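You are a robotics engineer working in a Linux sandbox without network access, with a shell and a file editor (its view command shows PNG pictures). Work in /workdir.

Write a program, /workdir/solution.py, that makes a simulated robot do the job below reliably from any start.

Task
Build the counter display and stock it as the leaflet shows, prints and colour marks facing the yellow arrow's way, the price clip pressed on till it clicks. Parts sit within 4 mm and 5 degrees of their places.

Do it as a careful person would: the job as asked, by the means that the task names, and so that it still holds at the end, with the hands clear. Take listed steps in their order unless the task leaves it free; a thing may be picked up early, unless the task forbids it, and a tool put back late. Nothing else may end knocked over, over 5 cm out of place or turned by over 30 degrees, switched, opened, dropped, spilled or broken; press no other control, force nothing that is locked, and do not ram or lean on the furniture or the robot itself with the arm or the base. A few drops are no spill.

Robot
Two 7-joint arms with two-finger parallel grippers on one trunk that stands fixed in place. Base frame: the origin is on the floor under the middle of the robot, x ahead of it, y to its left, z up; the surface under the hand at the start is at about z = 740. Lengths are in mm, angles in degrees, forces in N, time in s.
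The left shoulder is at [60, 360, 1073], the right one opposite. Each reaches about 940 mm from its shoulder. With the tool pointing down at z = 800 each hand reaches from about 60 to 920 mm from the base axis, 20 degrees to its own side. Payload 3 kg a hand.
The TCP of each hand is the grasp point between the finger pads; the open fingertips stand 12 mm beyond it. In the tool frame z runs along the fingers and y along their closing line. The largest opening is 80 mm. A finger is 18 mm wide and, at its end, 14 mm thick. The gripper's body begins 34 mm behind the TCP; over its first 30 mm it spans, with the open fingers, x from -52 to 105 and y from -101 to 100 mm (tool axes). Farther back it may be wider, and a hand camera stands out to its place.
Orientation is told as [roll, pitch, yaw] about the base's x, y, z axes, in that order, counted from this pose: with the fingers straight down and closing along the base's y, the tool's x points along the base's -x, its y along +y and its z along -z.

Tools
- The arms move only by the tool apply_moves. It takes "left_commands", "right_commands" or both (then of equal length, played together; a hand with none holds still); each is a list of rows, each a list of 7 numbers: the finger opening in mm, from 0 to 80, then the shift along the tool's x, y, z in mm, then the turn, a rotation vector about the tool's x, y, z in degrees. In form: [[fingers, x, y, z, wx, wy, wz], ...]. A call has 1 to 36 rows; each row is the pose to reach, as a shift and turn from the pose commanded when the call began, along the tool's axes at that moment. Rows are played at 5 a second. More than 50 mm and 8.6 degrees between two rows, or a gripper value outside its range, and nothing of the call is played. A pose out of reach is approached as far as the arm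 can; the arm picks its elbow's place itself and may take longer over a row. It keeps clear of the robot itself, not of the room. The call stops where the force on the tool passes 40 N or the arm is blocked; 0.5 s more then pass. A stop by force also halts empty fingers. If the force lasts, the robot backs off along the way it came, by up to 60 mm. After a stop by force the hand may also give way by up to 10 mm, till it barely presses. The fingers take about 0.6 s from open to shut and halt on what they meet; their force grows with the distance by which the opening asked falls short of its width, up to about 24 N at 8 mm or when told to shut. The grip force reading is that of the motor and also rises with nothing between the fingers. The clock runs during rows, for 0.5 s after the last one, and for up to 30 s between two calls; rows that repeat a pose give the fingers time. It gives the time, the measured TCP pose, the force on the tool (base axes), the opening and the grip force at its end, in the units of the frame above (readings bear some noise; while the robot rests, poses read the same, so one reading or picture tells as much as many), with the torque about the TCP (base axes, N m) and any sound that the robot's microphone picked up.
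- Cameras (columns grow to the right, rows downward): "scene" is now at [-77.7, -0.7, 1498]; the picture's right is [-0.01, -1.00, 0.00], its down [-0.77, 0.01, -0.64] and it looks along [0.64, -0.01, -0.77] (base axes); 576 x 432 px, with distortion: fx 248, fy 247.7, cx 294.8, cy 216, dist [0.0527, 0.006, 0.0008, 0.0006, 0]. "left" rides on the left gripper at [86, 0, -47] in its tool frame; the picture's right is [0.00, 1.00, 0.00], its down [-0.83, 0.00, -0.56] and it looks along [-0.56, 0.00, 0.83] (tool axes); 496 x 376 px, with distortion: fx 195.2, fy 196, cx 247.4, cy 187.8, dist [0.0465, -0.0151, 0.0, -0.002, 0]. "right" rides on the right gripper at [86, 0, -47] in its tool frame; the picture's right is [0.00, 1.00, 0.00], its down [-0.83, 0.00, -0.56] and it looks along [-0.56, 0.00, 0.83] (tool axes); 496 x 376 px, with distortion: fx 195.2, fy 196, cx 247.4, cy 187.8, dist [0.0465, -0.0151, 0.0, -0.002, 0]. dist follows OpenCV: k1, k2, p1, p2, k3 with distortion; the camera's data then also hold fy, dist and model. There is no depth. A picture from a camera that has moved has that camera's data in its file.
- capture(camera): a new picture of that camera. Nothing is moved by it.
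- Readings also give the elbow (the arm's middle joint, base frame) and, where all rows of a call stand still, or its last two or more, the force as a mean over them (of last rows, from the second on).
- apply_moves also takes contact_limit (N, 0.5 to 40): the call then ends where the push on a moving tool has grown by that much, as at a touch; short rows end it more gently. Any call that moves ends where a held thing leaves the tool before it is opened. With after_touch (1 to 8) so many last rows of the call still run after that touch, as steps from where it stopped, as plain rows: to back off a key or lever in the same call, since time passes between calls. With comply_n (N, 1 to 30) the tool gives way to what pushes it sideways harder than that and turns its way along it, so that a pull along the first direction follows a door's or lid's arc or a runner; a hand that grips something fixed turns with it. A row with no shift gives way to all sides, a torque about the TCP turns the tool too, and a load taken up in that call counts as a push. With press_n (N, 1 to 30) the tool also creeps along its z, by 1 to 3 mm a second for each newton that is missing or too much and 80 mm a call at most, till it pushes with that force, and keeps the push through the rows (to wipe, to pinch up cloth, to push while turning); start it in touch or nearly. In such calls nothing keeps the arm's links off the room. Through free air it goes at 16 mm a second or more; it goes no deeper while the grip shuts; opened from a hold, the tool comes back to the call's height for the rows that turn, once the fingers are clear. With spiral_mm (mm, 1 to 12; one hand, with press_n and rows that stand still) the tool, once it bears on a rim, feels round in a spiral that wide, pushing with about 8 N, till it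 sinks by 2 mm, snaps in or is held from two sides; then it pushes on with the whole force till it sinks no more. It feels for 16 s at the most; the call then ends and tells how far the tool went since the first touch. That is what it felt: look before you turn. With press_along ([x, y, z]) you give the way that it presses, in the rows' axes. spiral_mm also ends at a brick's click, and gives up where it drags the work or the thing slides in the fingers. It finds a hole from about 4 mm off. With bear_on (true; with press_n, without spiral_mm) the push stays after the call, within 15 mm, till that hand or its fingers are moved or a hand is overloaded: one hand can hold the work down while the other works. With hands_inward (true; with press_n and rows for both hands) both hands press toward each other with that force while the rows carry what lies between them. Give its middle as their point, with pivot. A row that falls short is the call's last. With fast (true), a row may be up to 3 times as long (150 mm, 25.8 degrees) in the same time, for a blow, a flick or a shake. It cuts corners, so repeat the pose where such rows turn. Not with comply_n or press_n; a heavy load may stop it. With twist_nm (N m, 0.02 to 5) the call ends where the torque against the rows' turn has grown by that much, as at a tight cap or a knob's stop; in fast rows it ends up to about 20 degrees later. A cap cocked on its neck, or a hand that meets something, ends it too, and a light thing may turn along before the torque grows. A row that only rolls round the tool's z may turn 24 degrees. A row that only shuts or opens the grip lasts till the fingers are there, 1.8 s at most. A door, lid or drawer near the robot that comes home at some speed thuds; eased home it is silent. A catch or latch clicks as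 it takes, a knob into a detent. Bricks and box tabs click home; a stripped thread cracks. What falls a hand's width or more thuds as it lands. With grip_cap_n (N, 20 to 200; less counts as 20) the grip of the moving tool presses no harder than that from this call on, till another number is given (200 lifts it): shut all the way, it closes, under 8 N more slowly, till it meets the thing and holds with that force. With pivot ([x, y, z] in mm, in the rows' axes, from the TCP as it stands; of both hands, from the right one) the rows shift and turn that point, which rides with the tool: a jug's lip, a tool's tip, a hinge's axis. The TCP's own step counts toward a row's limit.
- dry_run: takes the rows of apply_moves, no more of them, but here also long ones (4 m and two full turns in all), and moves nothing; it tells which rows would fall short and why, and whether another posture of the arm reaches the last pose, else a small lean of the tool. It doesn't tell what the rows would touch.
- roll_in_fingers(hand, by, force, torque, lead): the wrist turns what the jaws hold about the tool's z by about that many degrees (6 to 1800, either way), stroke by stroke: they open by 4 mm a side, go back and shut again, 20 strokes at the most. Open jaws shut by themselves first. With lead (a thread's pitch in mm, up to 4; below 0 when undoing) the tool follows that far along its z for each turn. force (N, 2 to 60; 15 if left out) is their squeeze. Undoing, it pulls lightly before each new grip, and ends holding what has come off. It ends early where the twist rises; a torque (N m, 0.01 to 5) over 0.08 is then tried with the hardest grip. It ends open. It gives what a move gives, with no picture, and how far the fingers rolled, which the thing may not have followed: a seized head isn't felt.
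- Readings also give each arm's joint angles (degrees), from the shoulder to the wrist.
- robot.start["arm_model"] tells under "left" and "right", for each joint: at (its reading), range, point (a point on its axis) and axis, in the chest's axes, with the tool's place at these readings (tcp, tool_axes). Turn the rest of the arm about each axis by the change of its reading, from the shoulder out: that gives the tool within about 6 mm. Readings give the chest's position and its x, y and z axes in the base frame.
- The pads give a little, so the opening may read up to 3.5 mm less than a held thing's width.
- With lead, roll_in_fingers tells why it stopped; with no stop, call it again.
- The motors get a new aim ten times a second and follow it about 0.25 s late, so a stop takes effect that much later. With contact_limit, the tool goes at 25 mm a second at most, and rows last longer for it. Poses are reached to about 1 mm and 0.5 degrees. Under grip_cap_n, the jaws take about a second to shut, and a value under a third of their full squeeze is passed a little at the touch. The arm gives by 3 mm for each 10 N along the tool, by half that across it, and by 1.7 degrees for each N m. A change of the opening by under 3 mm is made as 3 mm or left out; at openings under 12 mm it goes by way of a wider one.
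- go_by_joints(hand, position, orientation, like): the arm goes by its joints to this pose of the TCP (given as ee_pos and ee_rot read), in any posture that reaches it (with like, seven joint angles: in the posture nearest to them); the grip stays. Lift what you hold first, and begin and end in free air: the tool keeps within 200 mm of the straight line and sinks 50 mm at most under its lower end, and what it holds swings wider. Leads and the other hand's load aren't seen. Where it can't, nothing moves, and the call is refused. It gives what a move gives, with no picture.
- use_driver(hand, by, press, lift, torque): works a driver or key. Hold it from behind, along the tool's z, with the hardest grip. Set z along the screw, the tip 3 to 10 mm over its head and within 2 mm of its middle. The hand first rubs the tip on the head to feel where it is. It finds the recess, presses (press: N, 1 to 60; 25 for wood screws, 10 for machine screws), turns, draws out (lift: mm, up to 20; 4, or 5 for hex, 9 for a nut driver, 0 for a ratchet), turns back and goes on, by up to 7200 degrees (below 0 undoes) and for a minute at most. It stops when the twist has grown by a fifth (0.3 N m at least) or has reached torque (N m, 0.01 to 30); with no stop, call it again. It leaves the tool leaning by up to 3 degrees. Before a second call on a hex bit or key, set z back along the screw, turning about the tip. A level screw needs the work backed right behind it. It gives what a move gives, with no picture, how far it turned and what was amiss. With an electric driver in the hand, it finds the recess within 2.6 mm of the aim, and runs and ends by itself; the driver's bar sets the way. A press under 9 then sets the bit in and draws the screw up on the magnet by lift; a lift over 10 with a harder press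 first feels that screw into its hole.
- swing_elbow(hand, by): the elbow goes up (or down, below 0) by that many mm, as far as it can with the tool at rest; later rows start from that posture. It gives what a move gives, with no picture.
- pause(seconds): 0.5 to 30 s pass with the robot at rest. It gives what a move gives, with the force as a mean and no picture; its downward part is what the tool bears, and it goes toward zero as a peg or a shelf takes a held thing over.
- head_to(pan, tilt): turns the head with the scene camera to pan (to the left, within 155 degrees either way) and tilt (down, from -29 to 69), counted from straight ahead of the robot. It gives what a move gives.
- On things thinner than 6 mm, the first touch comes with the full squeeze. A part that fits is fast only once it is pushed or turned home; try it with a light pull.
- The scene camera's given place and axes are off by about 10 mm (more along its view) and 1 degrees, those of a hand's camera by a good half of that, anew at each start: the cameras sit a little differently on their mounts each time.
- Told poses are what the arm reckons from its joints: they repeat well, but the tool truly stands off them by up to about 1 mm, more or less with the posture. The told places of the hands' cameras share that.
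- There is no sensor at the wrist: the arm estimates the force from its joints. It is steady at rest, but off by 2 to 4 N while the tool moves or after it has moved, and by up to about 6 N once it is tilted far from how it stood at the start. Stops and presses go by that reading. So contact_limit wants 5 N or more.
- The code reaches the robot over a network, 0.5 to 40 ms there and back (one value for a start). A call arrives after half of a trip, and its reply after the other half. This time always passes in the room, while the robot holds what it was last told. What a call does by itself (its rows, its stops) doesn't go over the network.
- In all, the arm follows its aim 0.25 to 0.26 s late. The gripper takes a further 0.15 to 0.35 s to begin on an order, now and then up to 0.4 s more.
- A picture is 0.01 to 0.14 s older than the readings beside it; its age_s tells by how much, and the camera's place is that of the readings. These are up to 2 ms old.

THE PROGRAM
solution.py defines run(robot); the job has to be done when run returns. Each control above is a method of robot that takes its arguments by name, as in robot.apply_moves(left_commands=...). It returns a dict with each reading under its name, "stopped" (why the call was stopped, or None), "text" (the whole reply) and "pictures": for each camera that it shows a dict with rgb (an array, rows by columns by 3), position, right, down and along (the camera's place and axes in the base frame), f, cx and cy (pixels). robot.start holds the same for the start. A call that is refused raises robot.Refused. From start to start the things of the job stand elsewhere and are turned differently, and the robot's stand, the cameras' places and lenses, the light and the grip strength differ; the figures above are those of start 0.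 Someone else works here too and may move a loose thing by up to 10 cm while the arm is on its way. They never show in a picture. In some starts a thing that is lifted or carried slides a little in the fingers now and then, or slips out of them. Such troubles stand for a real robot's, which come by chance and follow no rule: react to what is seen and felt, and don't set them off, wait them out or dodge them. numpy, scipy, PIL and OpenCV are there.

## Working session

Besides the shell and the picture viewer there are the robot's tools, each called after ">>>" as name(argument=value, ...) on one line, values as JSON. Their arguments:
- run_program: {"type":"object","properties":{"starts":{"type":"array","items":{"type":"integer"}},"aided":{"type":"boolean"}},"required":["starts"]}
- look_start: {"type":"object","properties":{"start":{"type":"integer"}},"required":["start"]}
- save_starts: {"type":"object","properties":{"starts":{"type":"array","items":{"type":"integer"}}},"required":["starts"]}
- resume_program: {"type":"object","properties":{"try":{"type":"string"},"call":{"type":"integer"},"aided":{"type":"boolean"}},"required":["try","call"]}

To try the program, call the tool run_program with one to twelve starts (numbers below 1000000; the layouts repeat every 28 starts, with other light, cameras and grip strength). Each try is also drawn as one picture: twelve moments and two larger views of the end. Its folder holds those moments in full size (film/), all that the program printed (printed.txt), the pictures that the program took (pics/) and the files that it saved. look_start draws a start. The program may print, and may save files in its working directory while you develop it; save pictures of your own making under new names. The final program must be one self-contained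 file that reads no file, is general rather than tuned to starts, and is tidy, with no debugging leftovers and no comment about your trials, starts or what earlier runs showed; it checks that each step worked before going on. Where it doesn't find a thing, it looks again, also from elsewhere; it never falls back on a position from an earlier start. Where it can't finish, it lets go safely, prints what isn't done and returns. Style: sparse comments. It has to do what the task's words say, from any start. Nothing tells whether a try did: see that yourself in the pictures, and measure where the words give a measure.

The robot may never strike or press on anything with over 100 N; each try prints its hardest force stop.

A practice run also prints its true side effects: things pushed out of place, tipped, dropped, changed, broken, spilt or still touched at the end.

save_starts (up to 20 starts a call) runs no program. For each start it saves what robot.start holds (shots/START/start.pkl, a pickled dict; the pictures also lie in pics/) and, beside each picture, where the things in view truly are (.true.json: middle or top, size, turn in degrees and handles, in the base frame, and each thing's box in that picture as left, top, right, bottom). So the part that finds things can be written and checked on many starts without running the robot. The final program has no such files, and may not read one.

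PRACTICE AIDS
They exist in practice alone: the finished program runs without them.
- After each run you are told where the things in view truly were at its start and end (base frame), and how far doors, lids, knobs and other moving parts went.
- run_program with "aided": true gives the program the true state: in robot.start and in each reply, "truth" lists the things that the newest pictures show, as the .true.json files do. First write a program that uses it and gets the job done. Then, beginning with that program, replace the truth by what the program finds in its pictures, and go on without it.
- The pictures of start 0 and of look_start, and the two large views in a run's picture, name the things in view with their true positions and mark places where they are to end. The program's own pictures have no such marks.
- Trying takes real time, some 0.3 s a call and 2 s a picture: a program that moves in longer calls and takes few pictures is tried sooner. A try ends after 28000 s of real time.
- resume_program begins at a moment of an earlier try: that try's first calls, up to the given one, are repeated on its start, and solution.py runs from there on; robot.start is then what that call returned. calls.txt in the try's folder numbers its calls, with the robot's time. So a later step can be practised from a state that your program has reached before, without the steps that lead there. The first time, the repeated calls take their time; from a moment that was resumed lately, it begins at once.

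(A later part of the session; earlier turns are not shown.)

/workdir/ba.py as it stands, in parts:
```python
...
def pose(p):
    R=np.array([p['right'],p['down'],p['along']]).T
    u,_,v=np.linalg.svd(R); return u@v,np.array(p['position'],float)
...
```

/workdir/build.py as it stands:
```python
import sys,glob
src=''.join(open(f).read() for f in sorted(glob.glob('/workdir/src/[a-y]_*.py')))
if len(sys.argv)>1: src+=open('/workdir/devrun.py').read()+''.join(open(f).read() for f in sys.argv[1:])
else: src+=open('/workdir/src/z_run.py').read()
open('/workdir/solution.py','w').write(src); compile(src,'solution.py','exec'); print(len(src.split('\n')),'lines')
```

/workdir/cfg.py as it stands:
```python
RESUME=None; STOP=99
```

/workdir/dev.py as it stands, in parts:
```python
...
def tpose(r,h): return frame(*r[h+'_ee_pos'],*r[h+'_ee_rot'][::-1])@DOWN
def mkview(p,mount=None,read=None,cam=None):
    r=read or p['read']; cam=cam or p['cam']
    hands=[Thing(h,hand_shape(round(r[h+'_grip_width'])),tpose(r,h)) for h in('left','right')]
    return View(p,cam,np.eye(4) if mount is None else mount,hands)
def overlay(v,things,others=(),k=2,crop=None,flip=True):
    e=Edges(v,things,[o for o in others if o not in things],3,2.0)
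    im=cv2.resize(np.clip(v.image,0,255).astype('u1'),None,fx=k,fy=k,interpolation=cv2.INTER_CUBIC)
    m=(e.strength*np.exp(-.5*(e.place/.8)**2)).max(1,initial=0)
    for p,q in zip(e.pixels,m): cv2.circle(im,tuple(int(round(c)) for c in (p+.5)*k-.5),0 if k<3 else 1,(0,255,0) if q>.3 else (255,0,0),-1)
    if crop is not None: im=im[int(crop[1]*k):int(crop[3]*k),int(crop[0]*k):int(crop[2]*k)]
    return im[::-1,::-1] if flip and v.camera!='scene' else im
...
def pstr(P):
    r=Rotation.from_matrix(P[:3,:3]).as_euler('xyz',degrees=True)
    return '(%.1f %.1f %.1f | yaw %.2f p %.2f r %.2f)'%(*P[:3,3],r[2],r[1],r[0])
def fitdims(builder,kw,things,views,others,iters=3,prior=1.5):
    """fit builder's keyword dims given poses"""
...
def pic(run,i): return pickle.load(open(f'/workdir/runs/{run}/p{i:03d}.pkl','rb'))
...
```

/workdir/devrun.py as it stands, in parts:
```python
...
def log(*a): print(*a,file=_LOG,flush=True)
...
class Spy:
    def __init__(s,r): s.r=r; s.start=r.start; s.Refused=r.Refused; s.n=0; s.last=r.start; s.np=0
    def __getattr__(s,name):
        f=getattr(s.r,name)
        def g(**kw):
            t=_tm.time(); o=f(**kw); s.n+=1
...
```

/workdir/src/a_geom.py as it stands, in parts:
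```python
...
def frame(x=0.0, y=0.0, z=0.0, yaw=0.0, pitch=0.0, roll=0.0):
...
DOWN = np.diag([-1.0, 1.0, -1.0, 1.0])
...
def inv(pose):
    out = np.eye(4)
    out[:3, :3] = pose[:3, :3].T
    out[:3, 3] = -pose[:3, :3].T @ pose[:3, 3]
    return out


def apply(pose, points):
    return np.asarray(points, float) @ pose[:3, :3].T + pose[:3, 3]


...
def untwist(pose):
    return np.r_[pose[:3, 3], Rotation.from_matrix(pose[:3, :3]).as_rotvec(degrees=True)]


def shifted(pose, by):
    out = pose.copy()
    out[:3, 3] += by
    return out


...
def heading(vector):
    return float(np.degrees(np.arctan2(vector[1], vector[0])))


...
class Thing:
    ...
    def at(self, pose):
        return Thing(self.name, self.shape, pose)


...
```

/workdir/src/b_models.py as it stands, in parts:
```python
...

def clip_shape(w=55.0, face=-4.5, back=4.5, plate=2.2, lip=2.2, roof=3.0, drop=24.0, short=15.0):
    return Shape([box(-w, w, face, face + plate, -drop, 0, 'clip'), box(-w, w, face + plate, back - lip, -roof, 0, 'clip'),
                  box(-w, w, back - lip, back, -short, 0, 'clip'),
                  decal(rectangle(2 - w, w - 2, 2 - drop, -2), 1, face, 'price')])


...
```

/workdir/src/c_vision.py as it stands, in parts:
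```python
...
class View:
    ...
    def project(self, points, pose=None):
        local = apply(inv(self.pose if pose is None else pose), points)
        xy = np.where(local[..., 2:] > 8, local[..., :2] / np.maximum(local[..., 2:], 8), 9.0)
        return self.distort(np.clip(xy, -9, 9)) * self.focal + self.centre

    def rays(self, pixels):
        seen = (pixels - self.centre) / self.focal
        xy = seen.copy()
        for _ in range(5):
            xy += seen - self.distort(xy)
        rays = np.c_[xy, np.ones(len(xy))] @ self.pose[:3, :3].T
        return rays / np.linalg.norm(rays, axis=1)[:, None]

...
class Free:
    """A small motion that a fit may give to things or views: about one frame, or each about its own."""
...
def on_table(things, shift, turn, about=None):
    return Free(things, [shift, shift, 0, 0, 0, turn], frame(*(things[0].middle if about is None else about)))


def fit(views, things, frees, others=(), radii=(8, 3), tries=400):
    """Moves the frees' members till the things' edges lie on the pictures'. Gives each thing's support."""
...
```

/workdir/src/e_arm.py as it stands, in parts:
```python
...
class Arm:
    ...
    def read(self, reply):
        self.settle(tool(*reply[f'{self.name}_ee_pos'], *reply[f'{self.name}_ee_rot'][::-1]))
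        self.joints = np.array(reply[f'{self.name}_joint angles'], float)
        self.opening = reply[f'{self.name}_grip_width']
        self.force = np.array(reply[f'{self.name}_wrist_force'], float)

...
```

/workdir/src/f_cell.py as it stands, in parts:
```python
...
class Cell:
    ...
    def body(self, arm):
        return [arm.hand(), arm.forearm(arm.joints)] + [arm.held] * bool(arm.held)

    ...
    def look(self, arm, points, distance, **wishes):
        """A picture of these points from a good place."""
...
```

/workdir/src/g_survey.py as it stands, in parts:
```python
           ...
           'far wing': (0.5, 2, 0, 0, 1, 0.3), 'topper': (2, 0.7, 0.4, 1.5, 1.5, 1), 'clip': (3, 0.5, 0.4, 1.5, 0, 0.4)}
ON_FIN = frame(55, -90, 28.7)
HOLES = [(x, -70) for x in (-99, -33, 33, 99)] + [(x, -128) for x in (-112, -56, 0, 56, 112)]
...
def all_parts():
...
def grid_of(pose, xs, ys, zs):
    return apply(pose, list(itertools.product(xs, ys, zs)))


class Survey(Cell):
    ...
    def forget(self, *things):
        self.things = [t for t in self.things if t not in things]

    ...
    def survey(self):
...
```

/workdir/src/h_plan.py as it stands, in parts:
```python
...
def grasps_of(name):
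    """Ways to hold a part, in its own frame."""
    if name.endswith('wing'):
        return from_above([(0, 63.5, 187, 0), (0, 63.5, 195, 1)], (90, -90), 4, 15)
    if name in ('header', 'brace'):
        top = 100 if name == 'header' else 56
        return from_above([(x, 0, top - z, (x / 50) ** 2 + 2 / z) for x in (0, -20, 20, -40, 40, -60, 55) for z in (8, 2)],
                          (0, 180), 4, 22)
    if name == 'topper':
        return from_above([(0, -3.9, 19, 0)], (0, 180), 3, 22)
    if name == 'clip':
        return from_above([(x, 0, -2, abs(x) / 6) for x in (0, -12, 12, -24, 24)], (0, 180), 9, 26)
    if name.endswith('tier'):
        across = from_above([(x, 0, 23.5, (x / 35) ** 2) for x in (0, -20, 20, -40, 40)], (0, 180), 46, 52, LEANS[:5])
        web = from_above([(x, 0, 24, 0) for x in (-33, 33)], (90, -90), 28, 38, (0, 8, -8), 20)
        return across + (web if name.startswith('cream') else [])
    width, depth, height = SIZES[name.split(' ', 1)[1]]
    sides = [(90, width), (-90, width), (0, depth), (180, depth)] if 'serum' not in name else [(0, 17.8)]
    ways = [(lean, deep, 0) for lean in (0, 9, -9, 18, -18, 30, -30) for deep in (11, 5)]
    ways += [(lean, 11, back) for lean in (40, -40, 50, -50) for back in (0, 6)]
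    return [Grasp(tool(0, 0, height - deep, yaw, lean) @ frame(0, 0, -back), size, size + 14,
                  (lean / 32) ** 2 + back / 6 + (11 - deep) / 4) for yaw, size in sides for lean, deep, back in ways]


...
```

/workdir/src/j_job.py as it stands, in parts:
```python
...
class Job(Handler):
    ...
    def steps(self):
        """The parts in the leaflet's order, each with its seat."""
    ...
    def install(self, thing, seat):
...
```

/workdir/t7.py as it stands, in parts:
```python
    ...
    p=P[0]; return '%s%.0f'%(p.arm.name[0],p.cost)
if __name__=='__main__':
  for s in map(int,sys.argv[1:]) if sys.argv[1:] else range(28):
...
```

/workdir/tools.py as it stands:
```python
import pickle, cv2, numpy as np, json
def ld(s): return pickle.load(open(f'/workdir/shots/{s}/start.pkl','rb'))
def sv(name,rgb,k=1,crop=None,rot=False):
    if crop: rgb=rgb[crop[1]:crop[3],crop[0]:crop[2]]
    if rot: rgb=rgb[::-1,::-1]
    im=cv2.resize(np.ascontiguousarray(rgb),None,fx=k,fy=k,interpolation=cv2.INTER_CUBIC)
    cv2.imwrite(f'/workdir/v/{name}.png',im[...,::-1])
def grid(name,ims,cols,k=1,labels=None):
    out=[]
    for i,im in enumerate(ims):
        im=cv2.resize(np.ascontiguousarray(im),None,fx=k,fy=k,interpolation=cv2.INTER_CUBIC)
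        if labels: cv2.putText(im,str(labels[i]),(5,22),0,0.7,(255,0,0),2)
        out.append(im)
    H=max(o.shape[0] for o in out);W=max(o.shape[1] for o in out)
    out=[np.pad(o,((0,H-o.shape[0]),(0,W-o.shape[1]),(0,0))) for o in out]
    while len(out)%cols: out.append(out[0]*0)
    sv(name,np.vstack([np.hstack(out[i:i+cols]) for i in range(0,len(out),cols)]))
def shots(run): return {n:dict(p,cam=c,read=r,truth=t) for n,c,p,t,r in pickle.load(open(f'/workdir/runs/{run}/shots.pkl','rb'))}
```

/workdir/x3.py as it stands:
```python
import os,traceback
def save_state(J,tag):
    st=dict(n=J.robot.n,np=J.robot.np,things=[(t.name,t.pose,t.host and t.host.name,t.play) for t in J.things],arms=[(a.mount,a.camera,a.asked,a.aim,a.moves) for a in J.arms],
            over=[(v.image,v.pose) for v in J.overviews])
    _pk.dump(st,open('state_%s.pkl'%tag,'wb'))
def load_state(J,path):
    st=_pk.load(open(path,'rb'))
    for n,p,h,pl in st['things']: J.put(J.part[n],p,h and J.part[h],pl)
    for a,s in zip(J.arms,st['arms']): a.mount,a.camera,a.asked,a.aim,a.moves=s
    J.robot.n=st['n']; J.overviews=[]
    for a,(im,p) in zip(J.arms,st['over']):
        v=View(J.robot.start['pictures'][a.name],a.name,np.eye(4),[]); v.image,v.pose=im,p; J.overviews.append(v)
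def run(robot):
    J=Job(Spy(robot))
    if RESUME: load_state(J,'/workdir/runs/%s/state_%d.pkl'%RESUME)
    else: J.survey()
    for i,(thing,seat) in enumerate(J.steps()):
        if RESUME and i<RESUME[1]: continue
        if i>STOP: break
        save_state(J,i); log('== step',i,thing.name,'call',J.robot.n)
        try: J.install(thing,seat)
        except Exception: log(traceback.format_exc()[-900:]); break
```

View /workdir/v/a.png

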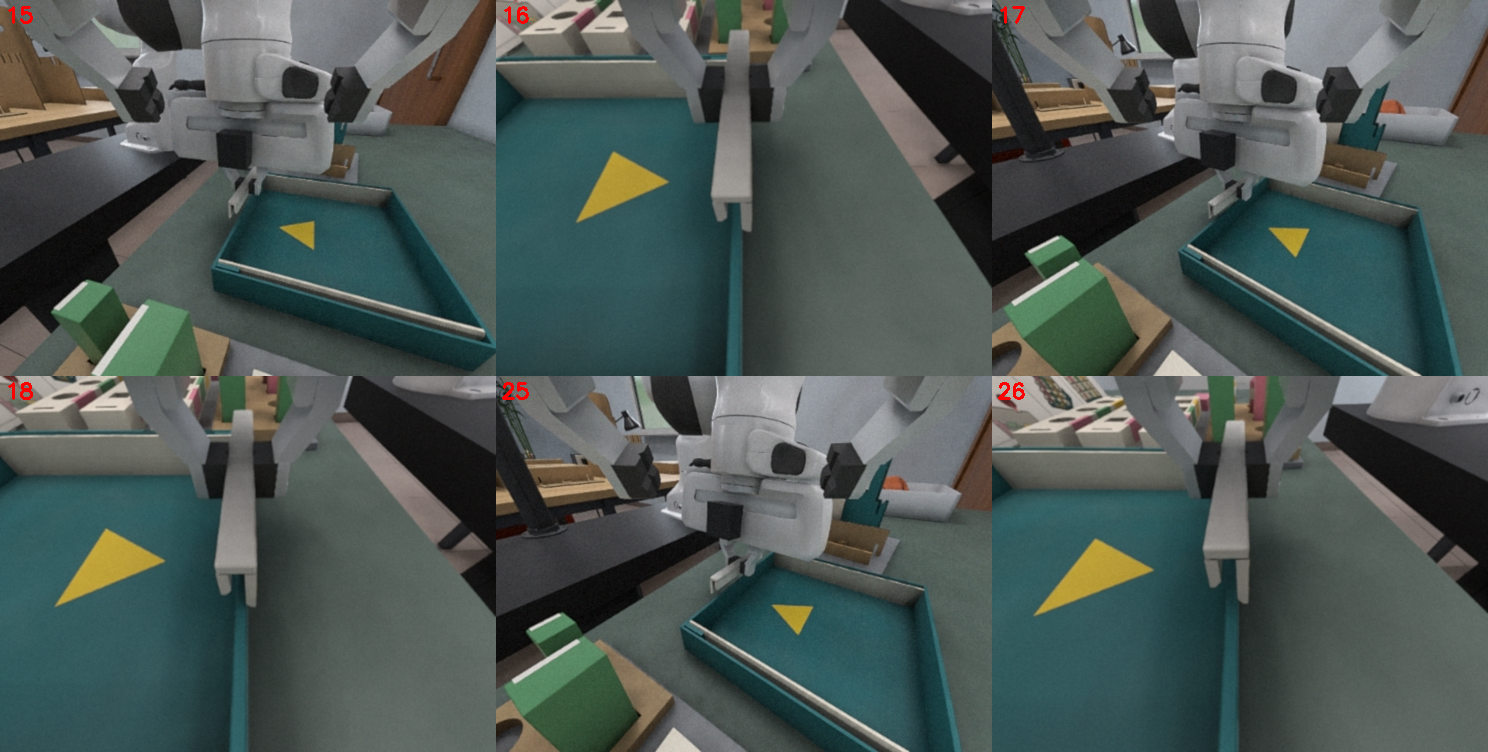

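```bash
cd /workdir && cat > t8.py <<'E'
from dev import *
run='009_start12'
st=pickle.load(open(f'runs/{run}/state_0.pkl','rb'))
P=all_parts()
for n,p,h,pl in st['things']: P[n].pose=p
mount={'left':st['arms'][0][0],'right':st['arms'][1][0]}
print({k:untwist(v) for k,v in mount.items()})
base,clip=P['base'],P['clip']
print(pstr(base.pose),pstr(clip.pose))
ims=[]
for a,b in((15,16),(17,18),(25,26)):
    pa,pb=pic(run,a),pic(run,b)
    va,vb=mkview(pa,mount['right']),mkview(pb,mount['left'])
    H=tpose(pb['read'],'left')
    clip.pose=base.pose@frame(0,-108.6,39+27)
    o=Free([va],[.8,.8,.8,.1,.1,.1])
    r=fit([va,vb],[base],[on_table([base],3,2),o],[],(9,4,2.5))
    clip.pose=shifted(clip.pose,(H[:3,3]-clip.pose[:3,3])+[0,0,4])
    r=fit([va,vb],[clip],[Free([clip],[3,1,3,1,3,1])],[base],(9,4,2.5))
    print(pstr(base.pose),o.value,pstr(clip.pose),untwist(inv(H)@clip.pose@DOWN),r)
    c=va.project(clip.middle); ims.append(overlay(va,[clip,base],k=6,crop=(c[0]-40,c[1]-40,c[0]+40,c[1]+40)))
    c=vb.project(clip.middle); ims.append(overlay(vb,[clip,base],k=2.2,crop=(c[0]-80,c[1]-140,c[0]+80,c[1]+78)))
grid('a',ims[:4],4)
E
python t8.py
```

```text
{'left': array([-3.81,  2.52,  3.03, -0.25,  0.77,  0.41]), 'right': array([-2.8 ,  2.26,  1.75, -0.23,  0.51, -0.24])}
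(526.6 38.8 740.0 | yaw -91.35 p 0.00 r 0.00) (523.8 241.6 777.7 | yaw -10.41 p 0.00 r 0.00)
(527.7 37.7 740.0 | yaw -91.26 p 0.00 r 0.00) [-0.82 -0.16 -2.18  0.34 -0.13 -0.05] (417.0 46.1 819.6 | yaw -91.74 p 0.06 r 0.47) [ 4.35 -0.87 -9.75 -0.47  0.06  0.14] {<dev.Part object at 0x7f9972411a50>: (np.float64(0.41836495503026905), 112)}
(527.8 37.8 740.0 | yaw -91.72 p 0.00 r 0.00) [-1.24 -0.35 -2.31  0.29  0.   -0.  ] (418.3 39.6 805.9 | yaw -92.17 p 1.13 r 0.75) [ 4.23 -0.96 -7.01 -0.85  4.43  0.2 ] {<dev.Part object at 0x7f9972411a50>: (np.float64(0.3643538566465177), 118)}
(529.8 36.3 740.0 | yaw -93.18 p 0.00 r 0.00) [-1.45 -0.36 -2.3   0.26 -0.07  0.06] (420.3 40.5 807.8 | yaw -92.86 p 0.60 r 0.30) [ 4.43 -0.4  -7.19 -1.03  9.6  -0.47] {<dev.Part object at 0x7f9972411a50>: (np.float64(0.44634142123058745), 91)}
```

View /workdir/v/a.png

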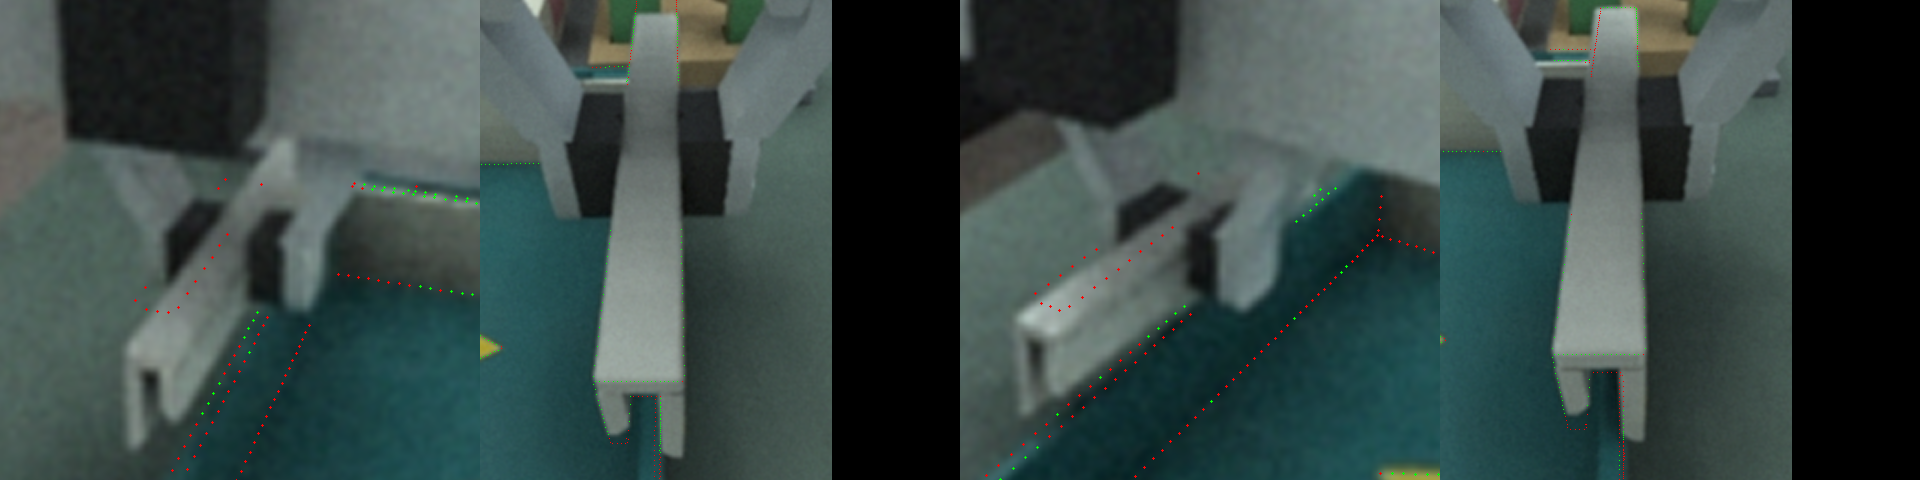

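```bash
cd /workdir && grep -n "w [0-9]\.[0-9] F" runs/009_start12/log.txt | head -3; cat > t8.py <<'E'
from dev import *
run='009_start12'
st=pickle.load(open(f'runs/{run}/state_0.pkl','rb'))
P=all_parts()
for n,p,h,pl in st['things']: P[n].pose=p
mount={'left':st['arms'][0][0],'right':st['arms'][1][0]}
base,clip=P['base'],P['clip']
pa,pb=pic(run,17),pic(run,18)
va,vb=mkview(pa,mount['right']),mkview(pb,mount['left'])
H=tpose(pb['read'],'left')
o=Free([va],[.8,.8,.8,.1,.1,.1])
fit([va,vb],[base],[on_table([base],3,2),o],[],(9,4,2.5))
def zoom(v,c,r,k):
    x0,y0=int(c[0]-r),int(c[1]-r)
    im=cv2.resize(np.clip(v.image[y0:y0+2*r,x0:x0+2*r]*1.1,0,255).astype('u1'),None,fx=k,fy=k,interpolation=cv2.INTER_CUBIC)
    for x in range(x0,x0+2*r):
        if x%10==0: cv2.putText(im,str(x),(int((x-x0+.5)*k),12),0,.4,(255,255,0)); cv2.line(im,(int((x-x0+.5)*k),0),(int((x-x0+.5)*k),20),(255,255,0))
    for y in range(y0,y0+2*r):
        if y%10==0: cv2.putText(im,str(y),(2,int((y-y0+.5)*k)),0,.4,(255,255,0)); cv2.line(im,(0,int((y-y0+.5)*k)),(20,int((y-y0+.5)*k)),(255,255,0))
    return im
if __name__=='__main__':
    ca=va.project(apply(H,[20,0,5])); cb=vb.project(apply(H,[55,0,8]))
    print(int(ca[0]-30),int(ca[1]-30),int(cb[0]-40),int(cb[1]-40))
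    grid('a',[zoom(va,ca,30,12),zoom(vb,cb,40,9)],2)
E
python t8.py
```

```text
99:#55 apply l t82 n2 [427.3, 353.0, 840.5] [-10.7, 14.8, -1.0] w 3.5 F [0.1, 0.4, -0.2]  
100:#56 apply l t86 n11 [328.8, 371.5, 840.7] [-10.8, 14.9, -1.0] w 3.5 F [0.3, 0.1, -1.5] {'contact_limit': 15} 
213 160 217 120
```

View /workdir/v/a.png

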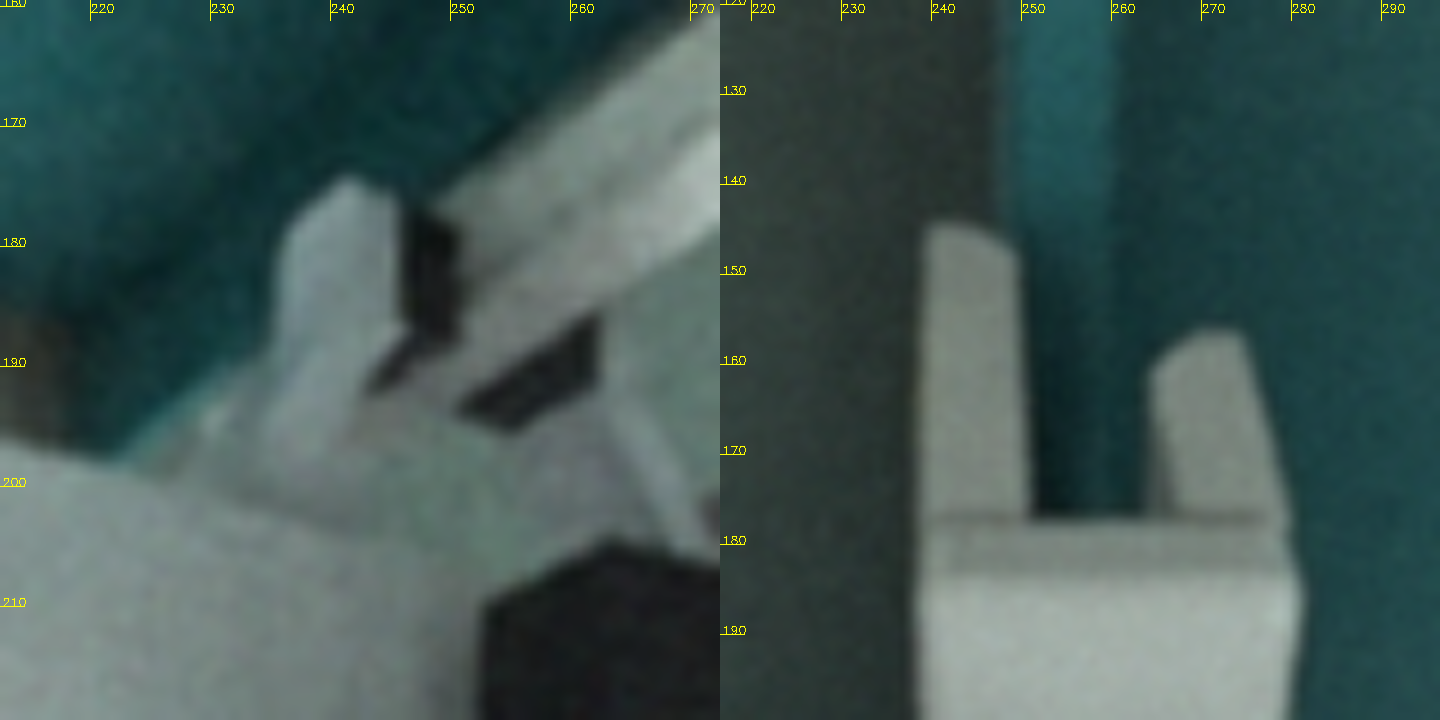

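```bash
cd /workdir && cat > t9.py <<'E'
from t8 import *
kw=dict(w=55.0, face=-5.3, back=5.3, plate=3.0, lip=3.0, roof=3.0, drop=24.0, short=17.0)
sets=[]
for a,b in((15,16),(17,18),(19,20),(21,22),(23,24),(25,26)):
    pa,pb=pic(run,a),pic(run,b)
    va,vb=mkview(pa,mount['right']),mkview(pb,mount['left'])
    H=tpose(pb['read'],'left')
    o=Free([va],[.8,.8,.8,.1,.1,.1])
    fit([va,vb],[base],[on_table([base],3,2),o],[],(9,4,2.5))
    c=Thing('clip',clip_shape(**kw),frame(*H[:3,3]+[0,0,1.5],heading(base.pose[:,0])))
    sets.append((va,vb,H,c,base.at(base.pose)))
for it in range(3):
    for va,vb,H,c,b in sets:
        c.shape=clip_shape(**kw)
        r=fit([va,vb],[c],[Free([c],[2,.5,2,.6,3,.6],H)],[b],(5,3,2.5))
        if it!=1: print(pstr(c.pose),untwist(inv(H)@c.pose@DOWN),r[c])
    ks=[]
    for va,vb,H,c,b in sets[:3]:
        k=fitdims(lambda i,**k:clip_shape(**{**kw,**k}),{n:kw[n] for n in('w','plate','lip','drop','short')},[c],[va,vb],[b],2,.7); ks.append(k)
    for n in ks[0]: kw[n]=np.mean([k[n] for k in ks])
ims=[]
for va,vb,H,c,b in sets[:2]:
    p=va.project(c.middle); ims.append(overlay(va,[c,b],k=6,crop=(p[0]-40,p[1]-40,p[0]+40,p[1]+40)))
    p=vb.project(c.middle); ims.append(overlay(vb,[c,b],k=2.2,crop=(p[0]-80,p[1]-140,p[0]+80,p[1]+78)))
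grid('a',ims[:4],4)
E
python t9.py
```

```text
(417.5 42.0 813.1 | yaw -91.76 p -0.01 r 0.44) [ 0.31 -0.24 -3.28 -0.44 -0.01  0.16] (np.float64(0.5793964007092081), 109)
(418.9 35.2 802.3 | yaw -92.03 p -1.27 r 0.45) [ 0.1  -0.25 -3.25 -0.55  2.03  0.04] (np.float64(0.5516231281502357), 110)
(418.9 36.0 802.1 | yaw -92.17 p -1.44 r 0.41) [ 0.11 -0.27 -3.18 -0.81  3.76  0.07] (np.float64(0.601718618320619), 106)
(420.6 35.9 807.2 | yaw -92.21 p -0.14 r -0.48) [-0.24 -0.12 -3.45 -0.12  6.06 -0.05] (np.float64(0.5841746496888813), 104)
(419.8 34.9 803.3 | yaw -92.56 p -1.10 r -0.16) [-0.38  0.1  -3.49 -0.83  7.4   0.09] (np.float64(0.603170593620498), 103)
(420.0 35.4 805.0 | yaw -93.45 p -1.27 r 0.06) [-0.16 -0.32 -3.57 -0.75  7.73  0.1 ] (np.float64(0.6094304039286267), 102)
clip w=55.00(0.07), plate=3.06(0.11), lip=2.64(0.20), drop=24.00(0.70), short=16.96(0.70) match 0.60
clip w=55.01(0.08), plate=3.05(0.09), lip=2.55(0.20), drop=24.00(0.70), short=17.48(0.61) match 0.58
clip w=55.01(0.07), plate=3.04(0.09), lip=2.61(0.18), drop=24.00(0.70), short=16.96(0.70) match 0.62
clip w=55.00(0.07), plate=3.07(0.10), lip=2.61(0.20), drop=24.00(0.70), short=17.14(0.70) match 0.60
clip w=55.01(0.08), plate=3.08(0.09), lip=2.51(0.20), drop=24.00(0.70), short=17.57(0.60) match 0.58
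clip w=55.02(0.07), plate=3.07(0.09), lip=2.53(0.18), drop=24.00(0.70), short=17.26(0.69) match 0.63
(417.4 42.1 813.2 | yaw -91.75 p 0.05 r 0.45) [ 0.39 -0.27 -3.38 -0.45  0.05  0.15] (np.float64(0.5994995202897354), 109)
(418.8 35.3 802.5 | yaw -92.01 p -1.20 r 0.38) [ 0.22 -0.29 -3.37 -0.48  2.1   0.02] (np.float64(0.5729144175041598), 109)
(418.8 36.1 802.1 | yaw -92.16 p -1.40 r 0.35) [ 0.16 -0.29 -3.23 -0.74  3.8   0.06] (np.float64(0.6119574115179671), 106)
(420.6 36.1 807.3 | yaw -92.22 p -0.08 r -1.06) [-0.12 -0.12 -3.56  0.46  6.12 -0.07] (np.float64(0.5985113413012914), 105)
(419.8 35.0 803.4 | yaw -92.56 p -1.05 r -0.39) [-0.28  0.09 -3.59 -0.6   7.45  0.07] (np.float64(0.6211486868711524), 104)
(420.0 35.6 805.0 | yaw -93.44 p -1.22 r -0.07) [-0.02 -0.35 -3.69 -0.61  7.78  0.09] (np.float64(0.6185940358538764), 104)
clip w=55.01(0.07), plate=3.09(0.10), lip=2.57(0.20), drop=24.00(0.70), short=17.33(0.70) match 0.60
clip w=55.01(0.08), plate=3.10(0.09), lip=2.48(0.19), drop=24.00(0.70), short=17.73(0.59) match 0.58
clip w=55.03(0.07), plate=3.08(0.09), lip=2.48(0.19), drop=24.00(0.70), short=17.59(0.67) match 0.62
```

View /workdir/v/a.png

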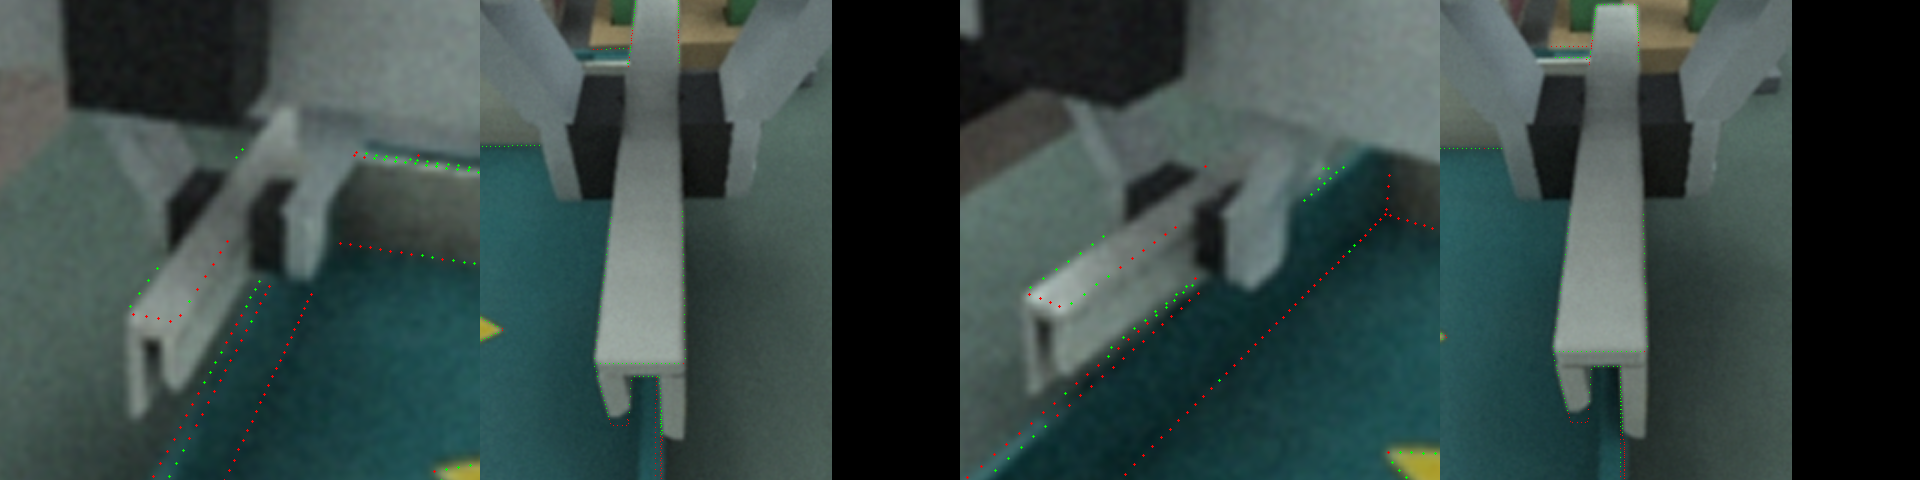

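```bash
cd /workdir && sed -n '74,78p' runs/009_start12/calls.txt | cut -c1-150; cat >> t9.py <<'E'
va,vb,H,c,b=sets[1]
for px in((243,144.5),(249,149),(239.5,145),(272,156.5),(264.5,161.5),(251,177.5),(264,177.5),(267,177.5),(239,183.5),(280.5,183.5)):
    r=vb.rays(np.array([px],float))[0]; e=apply(inv(c.pose),vb.pose[:3,3]); d=r@c.pose[:3,:3]
    x=55*np.sign(e[0]); print(px,e+d*(x-e[0])/d[0])
E
python t9.py | tail -10
cat > solution.py <<'E'
def run(robot):
    for i in range(9):
        r=robot.apply_moves(left_commands=[[0,0,0,1.0,0,0,0],[0,0,0,1.0,0,0,0]])
        print(i,r['left_ee_pos'],r['left_wrist_force'],r['stopped'],[k for k in r if 'sound' in k], r.get('sound'))
        if 'click' in r['text']: print(r['text']); print(list(r)); break
    r=robot.apply_moves(left_commands=[[0,0,0,-3.0,0,0,0],[0,0,0,-6.0,0,0,0]])
    print(i,r['left_ee_pos'],r['left_wrist_force'])
    for i in range(5):
        r=robot.apply_moves(left_commands=[[0,0,0,-2.0,0,0,0]]*2)
        print(i,r['left_ee_pos'],r['left_wrist_force'])
E
```

```text
74 111.2 s capture
75 112.2 s apply_moves
76 115.5 s apply_moves
77 116.8 s apply_moves
78 117.2 s dry_run
(243, 144.5) [-55.    -4.41 -23.01]
(249, 149) [-55.    -2.42 -19.54]
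(239.5, 145) [-55.    -5.6  -22.61]
(272, 156.5) [-55.     4.53 -14.31]
(264.5, 161.5) [-55.     2.   -11.22]
(251, 177.5) [-55.    -2.15  -2.82]
(264, 177.5) [-55.     1.21  -2.81]
(267, 177.5) [-55.     1.99  -2.8 ]
(239, 183.5) [-55.    -5.18  -0.17]
(280.5, 183.5) [-55.     5.1   -0.12]
```

>>> resume_program(try="009_start12", call=76, aided=true)

```text
start 12: the program ran to its end; ended at 129 s after 15 calls; force stops 0; side effects: cd price is still touched; picture: runs/010_start12/film.png
truly, at the start (base frame, mm): display base middle [527.0, 39.0, 758.0], turned -91.0 degrees; stepped wing middle [499.0, 410.0, 849.0], turned -101.0 degrees; stepped wing middle [493.0, 376.0, 849.0], turned -101.0 degrees; back brace middle [480.0, 307.0, 777.0], turned -11.0 degrees; header card middle [486.0, 341.0, 799.0], turned -11.0 degrees; round topper middle [391.0, 267.0, 785.0], turned -11.0 degrees; lip balm tier middle [562.0, -260.0, 762.0], turned -90.0 degrees; lip balm carton middle [368.0, -260.0, 785.0], turned -90.0 degrees; lip balm carton middle [368.0, -148.0, 785.0], turned -90.0 degrees; lip balm carton middle [345.0, -434.0, 776.0], turned 162.0 degrees; serum tier middle [628.0, -260.0, 762.0], turned -90.0 degrees; serum bottle middle [368.0, -316.0, 788.0], turned -90.0 degrees; serum bottle middle [426.0, -293.0, 788.0], turned -90.0 degrees; serum bottle middle [415.0, -433.0, 779.0], turned -116.0 degrees; cream tier middle [496.0, -260.0, 762.0], turned -90.0 degrees; cream carton middle [476.0, -464.0, 753.0], turned -6.0 degrees
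truly, at the end (base frame, mm): display base middle [528.0, 38.0, 758.0], turned -92.0 degrees; stepped wing middle [500.0, 408.0, 849.0], turned -101.0 degrees; stepped wing middle [493.0, 374.0, 849.0], turned -101.0 degrees; back brace middle [479.0, 305.0, 777.0], turned -11.0 degrees; header card middle [388.0, 358.0, 799.0], turned -10.0 degrees; round topper middle [391.0, 266.0, 785.0], turned -11.0 degrees; lip balm tier middle [562.0, -260.0, 762.0], turned -90.0 degrees; lip balm carton middle [368.0, -260.0, 785.0], turned -90.0 degrees; lip balm carton middle [368.0, -148.0, 785.0], turned -90.0 degrees; lip balm carton middle [345.0, -434.0, 776.0], turned 162.0 degrees; serum tier middle [628.0, -260.0, 762.0], turned -90.0 degrees; serum bottle middle [368.0, -316.0, 788.0], turned -90.0 degrees; serum bottle middle [426.0, -293.0, 788.0], turned -90.0 degrees; serum bottle middle [415.0, -433.0, 779.0], turned -116.0 degrees; cream tier middle [496.0, -260.0, 762.0], turned -90.0 degrees; cream carton middle [476.0, -464.0, 753.0], turned -6.0 degrees
0 [420.0, 33.8, 776.0] [-3.2, 2.9, 16.7] None [] None
1 [420.1, 33.4, 776.1] [-3.7, 1.6, 18.8] None [] None
2 [420.4, 33.2, 776.0] [-4.3, 2.3, 21.6] None [] None
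3 [420.6, 32.9, 775.9] [-5.0, 2.9, 24.4] None [] None
4 [420.9, 32.7, 775.9] [-4.4, 2.2, 24.0] None [] None
5 [421.1, 32.3, 775.9] [-4.4, 2.2, 28.8] None [] None
6 [421.1, 32.1, 775.8] [-3.4, 1.7, 28.6] None [] None
7 [421.4, 31.8, 775.7] [-4.0, 2.4, 31.2] None [] None
8 [421.6, 31.4, 775.8] [-4.6, 2.9, 33.8] None [] None
8 [421.6, 31.5, 776.0] [-2.1, -1.3, 20.4]
0 [421.7, 32.4, 775.8] [-1.1, -1.6, 15.7]
1 [421.6, 32.9, 776.0] [-0.5, -0.7, 10.9]
2 [421.0, 33.2, 776.1] [0.4, -0.8, 5.8]
3 [419.8, 34.3, 776.2] [-1.1, -0.2, 1.8]
4 [419.5, 34.0, 777.1] [-0.2, 0.5, -1.6]
```

```bash
cd /workdir && python - <<'E'
import re
p='src/b_models.py'; s=open(p).read()
s=s.replace("def clip_shape(w=55.0, face=-4.5, back=4.5, plate=2.2, lip=2.2, roof=3.0, drop=24.0, short=15.0):","def clip_shape(w=55.0, face=-5.3, back=5.3, plate=3.1, lip=3.1, roof=3.0, drop=23.0, short=14.5):")
open(p,'w').write(s)
p='src/h_plan.py'; s=open(p).read()
s=s.replace("(0, 180), 9, 26)","(0, 180), 10.6, 26)")
open(p,'w').write(s)
p='src/g_survey.py'; s=open(p).read()
s=s.replace("ON_FIN = frame(55, -90, 28.7)","ON_FIN = frame(55, -90, 29.5)")
open(p,'w').write(s)
E
cat > solution.py <<'E'
def run(robot):
    print(robot.start['text']); print(list(robot.start))
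    def go(z,**k):
        r=robot.apply_moves(left_commands=[[0,*z,0,0,0]]*3,**k)
        print(r['left_ee_pos'],r['left_wrist_force'],r['stopped'],[l for l in r['text'].split('\n') if ':' not in l or 'lick' in l],[k for k in r if not k.startswith(('left','right','chest','head'))])
    go([0,0,-12]); go([5,0,0]); 
    for i in range(6): go([0,0,3.5])
E
```

```text
(no output)
```

>>> resume_program(try="009_start12", call=76, aided=true)

```text
start 12: the program ran to its end; ended at 124 s after 8 calls; force stops 0; side effects: cd price is still touched; picture: runs/011_start12/film.png
truly, at the start (base frame, mm): display base middle [527.0, 39.0, 758.0], turned -91.0 degrees; stepped wing middle [499.0, 410.0, 849.0], turned -101.0 degrees; stepped wing middle [493.0, 376.0, 849.0], turned -101.0 degrees; back brace middle [480.0, 307.0, 777.0], turned -11.0 degrees; header card middle [486.0, 341.0, 799.0], turned -11.0 degrees; round topper middle [391.0, 267.0, 785.0], turned -11.0 degrees; lip balm tier middle [562.0, -260.0, 762.0], turned -90.0 degrees; lip balm carton middle [368.0, -260.0, 785.0], turned -90.0 degrees; lip balm carton middle [368.0, -148.0, 785.0], turned -90.0 degrees; lip balm carton middle [345.0, -434.0, 776.0], turned 162.0 degrees; serum tier middle [628.0, -260.0, 762.0], turned -90.0 degrees; serum bottle middle [368.0, -316.0, 788.0], turned -90.0 degrees; serum bottle middle [426.0, -293.0, 788.0], turned -90.0 degrees; serum bottle middle [415.0, -433.0, 779.0], turned -116.0 degrees; cream tier middle [496.0, -260.0, 762.0], turned -90.0 degrees; cream carton middle [476.0, -464.0, 753.0], turned -6.0 degrees
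truly, at the end (base frame, mm): display base middle [529.0, 38.0, 758.0], turned -91.0 degrees; stepped wing middle [500.0, 408.0, 849.0], turned -101.0 degrees; stepped wing middle [493.0, 374.0, 849.0], turned -101.0 degrees; back brace middle [479.0, 305.0, 777.0], turned -11.0 degrees; header card middle [388.0, 358.0, 799.0], turned -10.0 degrees; round topper middle [391.0, 266.0, 785.0], turned -11.0 degrees; lip balm tier middle [562.0, -260.0, 762.0], turned -90.0 degrees; lip balm carton middle [368.0, -260.0, 785.0], turned -90.0 degrees; lip balm carton middle [368.0, -148.0, 785.0], turned -90.0 degrees; lip balm carton middle [345.0, -434.0, 776.0], turned 162.0 degrees; serum tier middle [628.0, -260.0, 762.0], turned -90.0 degrees; serum bottle middle [368.0, -316.0, 788.0], turned -90.0 degrees; serum bottle middle [426.0, -293.0, 788.0], turned -90.0 degrees; serum bottle middle [415.0, -433.0, 779.0], turned -116.0 degrees; cream tier middle [496.0, -260.0, 762.0], turned -90.0 degrees; cream carton middle [476.0, -464.0, 753.0], turned -6.0 degrees
time: 115.5
left_ee_pos: [419.9, 34.2, 776.1]
left_ee_rot: [-0.1, -2.1, -91.5]
left_wrist_force: [-2.8, 2.3, 14.0]
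left_moment: [0.26, -0.22, -0.11]
left_grip_width: 10.1
left_finger_force: 44.2
left_joint angles: [10.5, 28.2, 25.8, 137.5, -33.1, 18.5, -26.4]
left_elbow: [265.0, 286.0, 1315.9]
right_ee_pos: [455.2, -99.3, 934.1]
right_ee_rot: [-0.2, -26.1, 105.1]
right_wrist_force: [0.2, -0.3, -0.4]
right_moment: [0.09, -0.1, 0.03]
right_grip_width: 80.0
right_finger_force: 0.1
right_joint angles: [28.2, -0.6, 0.1, 143.4, 43.0, 38.9, -111.2]
right_elbow: [130.0, -322.1, 1390.0]
left joints allow a turn about the tool's z of: [200.0, -220.0]
chest position: [-0.2, -0.0, 1072.9]
chest axes: [[1.0, 0.0, 0.0002], [0.0, 1.0, 0.0], [-0.0002, 0.0, 1.0]]
head pan, tilt: [0.7, 49.5]
['stopped', 'text', 'time', 'left_ee_pos', 'left_ee_rot', 'left_wrist_force', 'left_moment', 'left_grip_width', 'left_finger_force', 'left_joint angles', 'left_elbow', 'right_ee_pos', 'right_ee_rot', 'right_wrist_force', 'right_moment', 'right_grip_width', 'right_finger_force', 'right_joint angles', 'right_elbow', "left joints allow a turn about the tool's z of", 'chest position', 'chest axes', 'head pan, tilt', 'truth', 'pictures', 'arm_model']
[418.8, 35.2, 781.3] [0.1, 0.3, -2.4] None [] ['stopped', 'text', 'time', 'truth', 'pictures']
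[419.8, 39.9, 781.9] [-0.5, 0.0, -1.7] None [] ['stopped', 'text', 'time', 'truth', 'pictures']
[419.6, 39.9, 778.7] [0.4, 0.5, -0.8] None [] ['stopped', 'text', 'time', 'truth', 'pictures']
[420.0, 39.7, 777.8] [-0.3, 0.7, 5.3] None [] ['stopped', 'text', 'time', 'truth', 'pictures']
[420.0, 39.3, 777.3] [-0.4, 1.8, 13.6] None [] ['stopped', 'text', 'time', 'truth', 'pictures']
[420.2, 38.6, 776.1] [-1.6, 2.7, 18.2] None [] ['stopped', 'text', 'time', 'truth', 'pictures']
[420.5, 38.1, 775.9] [-3.6, 2.7, 26.8] None [] ['stopped', 'text', 'time', 'truth', 'pictures']
[421.1, 37.6, 775.7] [-5.8, 4.3, 37.4] None [] ['stopped', 'text', 'time', 'truth', 'pictures']
```

```bash
cd /workdir && ls v | head -80 | tr '\n' ' '; cat > x4.py <<'E'
def run(robot):
    J=Job(Spy(robot)); load_state(J,'/workdir/runs/009_start12/state_0.pkl')
    L,R=J.arms; L.asked=0; R.asked=80
    for a in J.arms: a.aim=a.pose
    J.robot.capture(camera='left'); J.robot.capture(camera='right')
    J.forget(J.clip)
    J.look(R,grid_of(J.base.pose,(-55,55),[-115],(15,40)),130,azimuth=heading(J.base.pose[:,1])+45,dip=30,extra=J.body(L))
    J.robot.capture(camera='scene')
E
sed -n '1,13p' x3.py > devstate.py; python build.py devstate.py x4.py
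```

```text
a.png b.png g0.png g1.png g2.png g3.png Traceback (most recent call last):
  File "/workdir/build.py", line 5, in <module>
    open('/workdir/solution.py','w').write(src); compile(src,'solution.py','exec'); print(len(src.split('\n')),'lines')
                                                 ~~~~~~~^^^^^^^^^^^^^^^^^^^^^^^^^^
  File "solution.py", line 1807
    def run(robot):
    ^^^
IndentationError: expected an indented block after function definition on line 1806
```

```bash
cd /workdir && sed -n '1,12p' x3.py > devstate.py; python build.py devstate.py x4.py; python - <<'E'
from dev import *
ss=shots('005_start0'); print(list(ss))
E
```

```text
1814 lines
['l0', 'l1', 'l2', 'l3', 'l4', 'l5', 'l6', 'l7', 'l8', 'l9', 'l10', 'l11', 'l12', 'l13', 'l14', 'l15', 'l16', 'l17', 'l18', 'l19', 'l20', 'l21', 'l22', 'l23', 'l24', 'l25', 'l26', 'l27', 'r0', 'r1', 'r2', 'r3', 'r4', 'r5', 'r6', 'r7', 'r8', 'r9', 'r10', 'r11', 'r12', 'r13', 'r14', 'r15', 'r16', 'r17', 'r18', 'r19', 'r20', 'r21', 'r22', 'r23', 'fleft80', 'fleft60', 'fleft40', 'fleft20', 'fleft0', 'fright80', 'fright60', 'fright40', 'fright20', 'fright0']
```

>>> resume_program(try="009_start12", call=76, aided=true)

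```text
start 12: the program crashed; ended at 116 s after 0 calls; force stops 0; side effects: cd price is still touched; picture: runs/012_start12/film.png
truly, at the start (base frame, mm): display base middle [527.0, 39.0, 758.0], turned -91.0 degrees; stepped wing middle [499.0, 410.0, 849.0], turned -101.0 degrees; stepped wing middle [493.0, 376.0, 849.0], turned -101.0 degrees; back brace middle [480.0, 307.0, 777.0], turned -11.0 degrees; header card middle [486.0, 341.0, 799.0], turned -11.0 degrees; round topper middle [391.0, 267.0, 785.0], turned -11.0 degrees; lip balm tier middle [562.0, -260.0, 762.0], turned -90.0 degrees; lip balm carton middle [368.0, -260.0, 785.0], turned -90.0 degrees; lip balm carton middle [368.0, -148.0, 785.0], turned -90.0 degrees; lip balm carton middle [345.0, -434.0, 776.0], turned 162.0 degrees; serum tier middle [628.0, -260.0, 762.0], turned -90.0 degrees; serum bottle middle [368.0, -316.0, 788.0], turned -90.0 degrees; serum bottle middle [426.0, -293.0, 788.0], turned -90.0 degrees; serum bottle middle [415.0, -433.0, 779.0], turned -116.0 degrees; cream tier middle [496.0, -260.0, 762.0], turned -90.0 degrees; cream carton middle [476.0, -464.0, 753.0], turned -6.0 degrees
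truly, at the end (base frame, mm): display base middle [528.0, 39.0, 758.0], turned -91.0 degrees; stepped wing middle [500.0, 408.0, 849.0], turned -101.0 degrees; stepped wing middle [493.0, 374.0, 849.0], turned -101.0 degrees; back brace middle [479.0, 305.0, 777.0], turned -11.0 degrees; header card middle [388.0, 358.0, 799.0], turned -10.0 degrees; round topper middle [391.0, 266.0, 785.0], turned -11.0 degrees; lip balm tier middle [562.0, -260.0, 762.0], turned -90.0 degrees; lip balm carton middle [368.0, -260.0, 785.0], turned -90.0 degrees; lip balm carton middle [368.0, -148.0, 785.0], turned -90.0 degrees; lip balm carton middle [345.0, -434.0, 776.0], turned 162.0 degrees; serum tier middle [628.0, -260.0, 762.0], turned -90.0 degrees; serum bottle middle [368.0, -316.0, 788.0], turned -90.0 degrees; serum bottle middle [426.0, -293.0, 788.0], turned -90.0 degrees; serum bottle middle [415.0, -433.0, 779.0], turned -116.0 degrees; cream tier middle [496.0, -260.0, 762.0], turned -90.0 degrees; cream carton middle [476.0, -464.0, 753.0], turned -6.0 degrees
Traceback (most recent call last):
  File "solution.py", line 1807, in run
    J=Job(Spy(robot)); load_state(J,'/workdir/runs/009_start12/state_0.pkl')
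  File "solution.py", line 1686, in __init__
    super().__init__(robot)
    ~~~~~~~~~~~~~~~~^^^^^^^
  File "solution.py", line 1187, in __init__
    super().__init__(robot)
    ~~~~~~~~~~~~~~~~^^^^^^^
  File "solution.py", line 941, in __init__
    self.left, self.right = self.arms = [Arm(name, robot.start) for name in ('left', 'right')]
                                         ~~~^^^^^^^^^^^^^^^^^^^
  File "solution.py", line 848, in __init__
    self.camera = inv(self.pose) @ camera_pose(start['pictures'][name])
                                               ~~~~~~~~~~~~~~~~~^^^^^^
KeyError: 'left'
```

```bash
cd /workdir && python - <<'E'
p='devrun.py'; s=open(p).read()
s=s.replace("s.last=r.start; s.np=0\n","s.last=r.start; s.np=0\n    def fill(s):\n        s.start=dict(s.start,pictures={h:s.r.capture(camera=h)['pictures'][h] for h in('left','right')}); return s\n")
open(p,'w').write(s)
E
sed -i 's/J=Job(Spy(robot)); load/J=Job(Spy(robot).fill()); load/' x4.py
cat > x3.py <<'E'
def run(robot):
    J=Job(Spy(robot).fill() if RESUME else Spy(robot))
    if RESUME: load_state(J,'/workdir/runs/%s/state_%d.pkl'%RESUME); J.robot.n+=2
    else: J.survey()
    for i,(thing,seat) in enumerate(J.steps()):
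        if RESUME and i<RESUME[1]: continue
        if i>STOP: break
        save_state(J,i); log('== step',i,thing.name,'call',J.robot.n)
        try: J.install(thing,seat)
        except Exception: log(traceback.format_exc()[-900:]); break
E
python build.py devstate.py x4.py
```

```text
1816 lines
```

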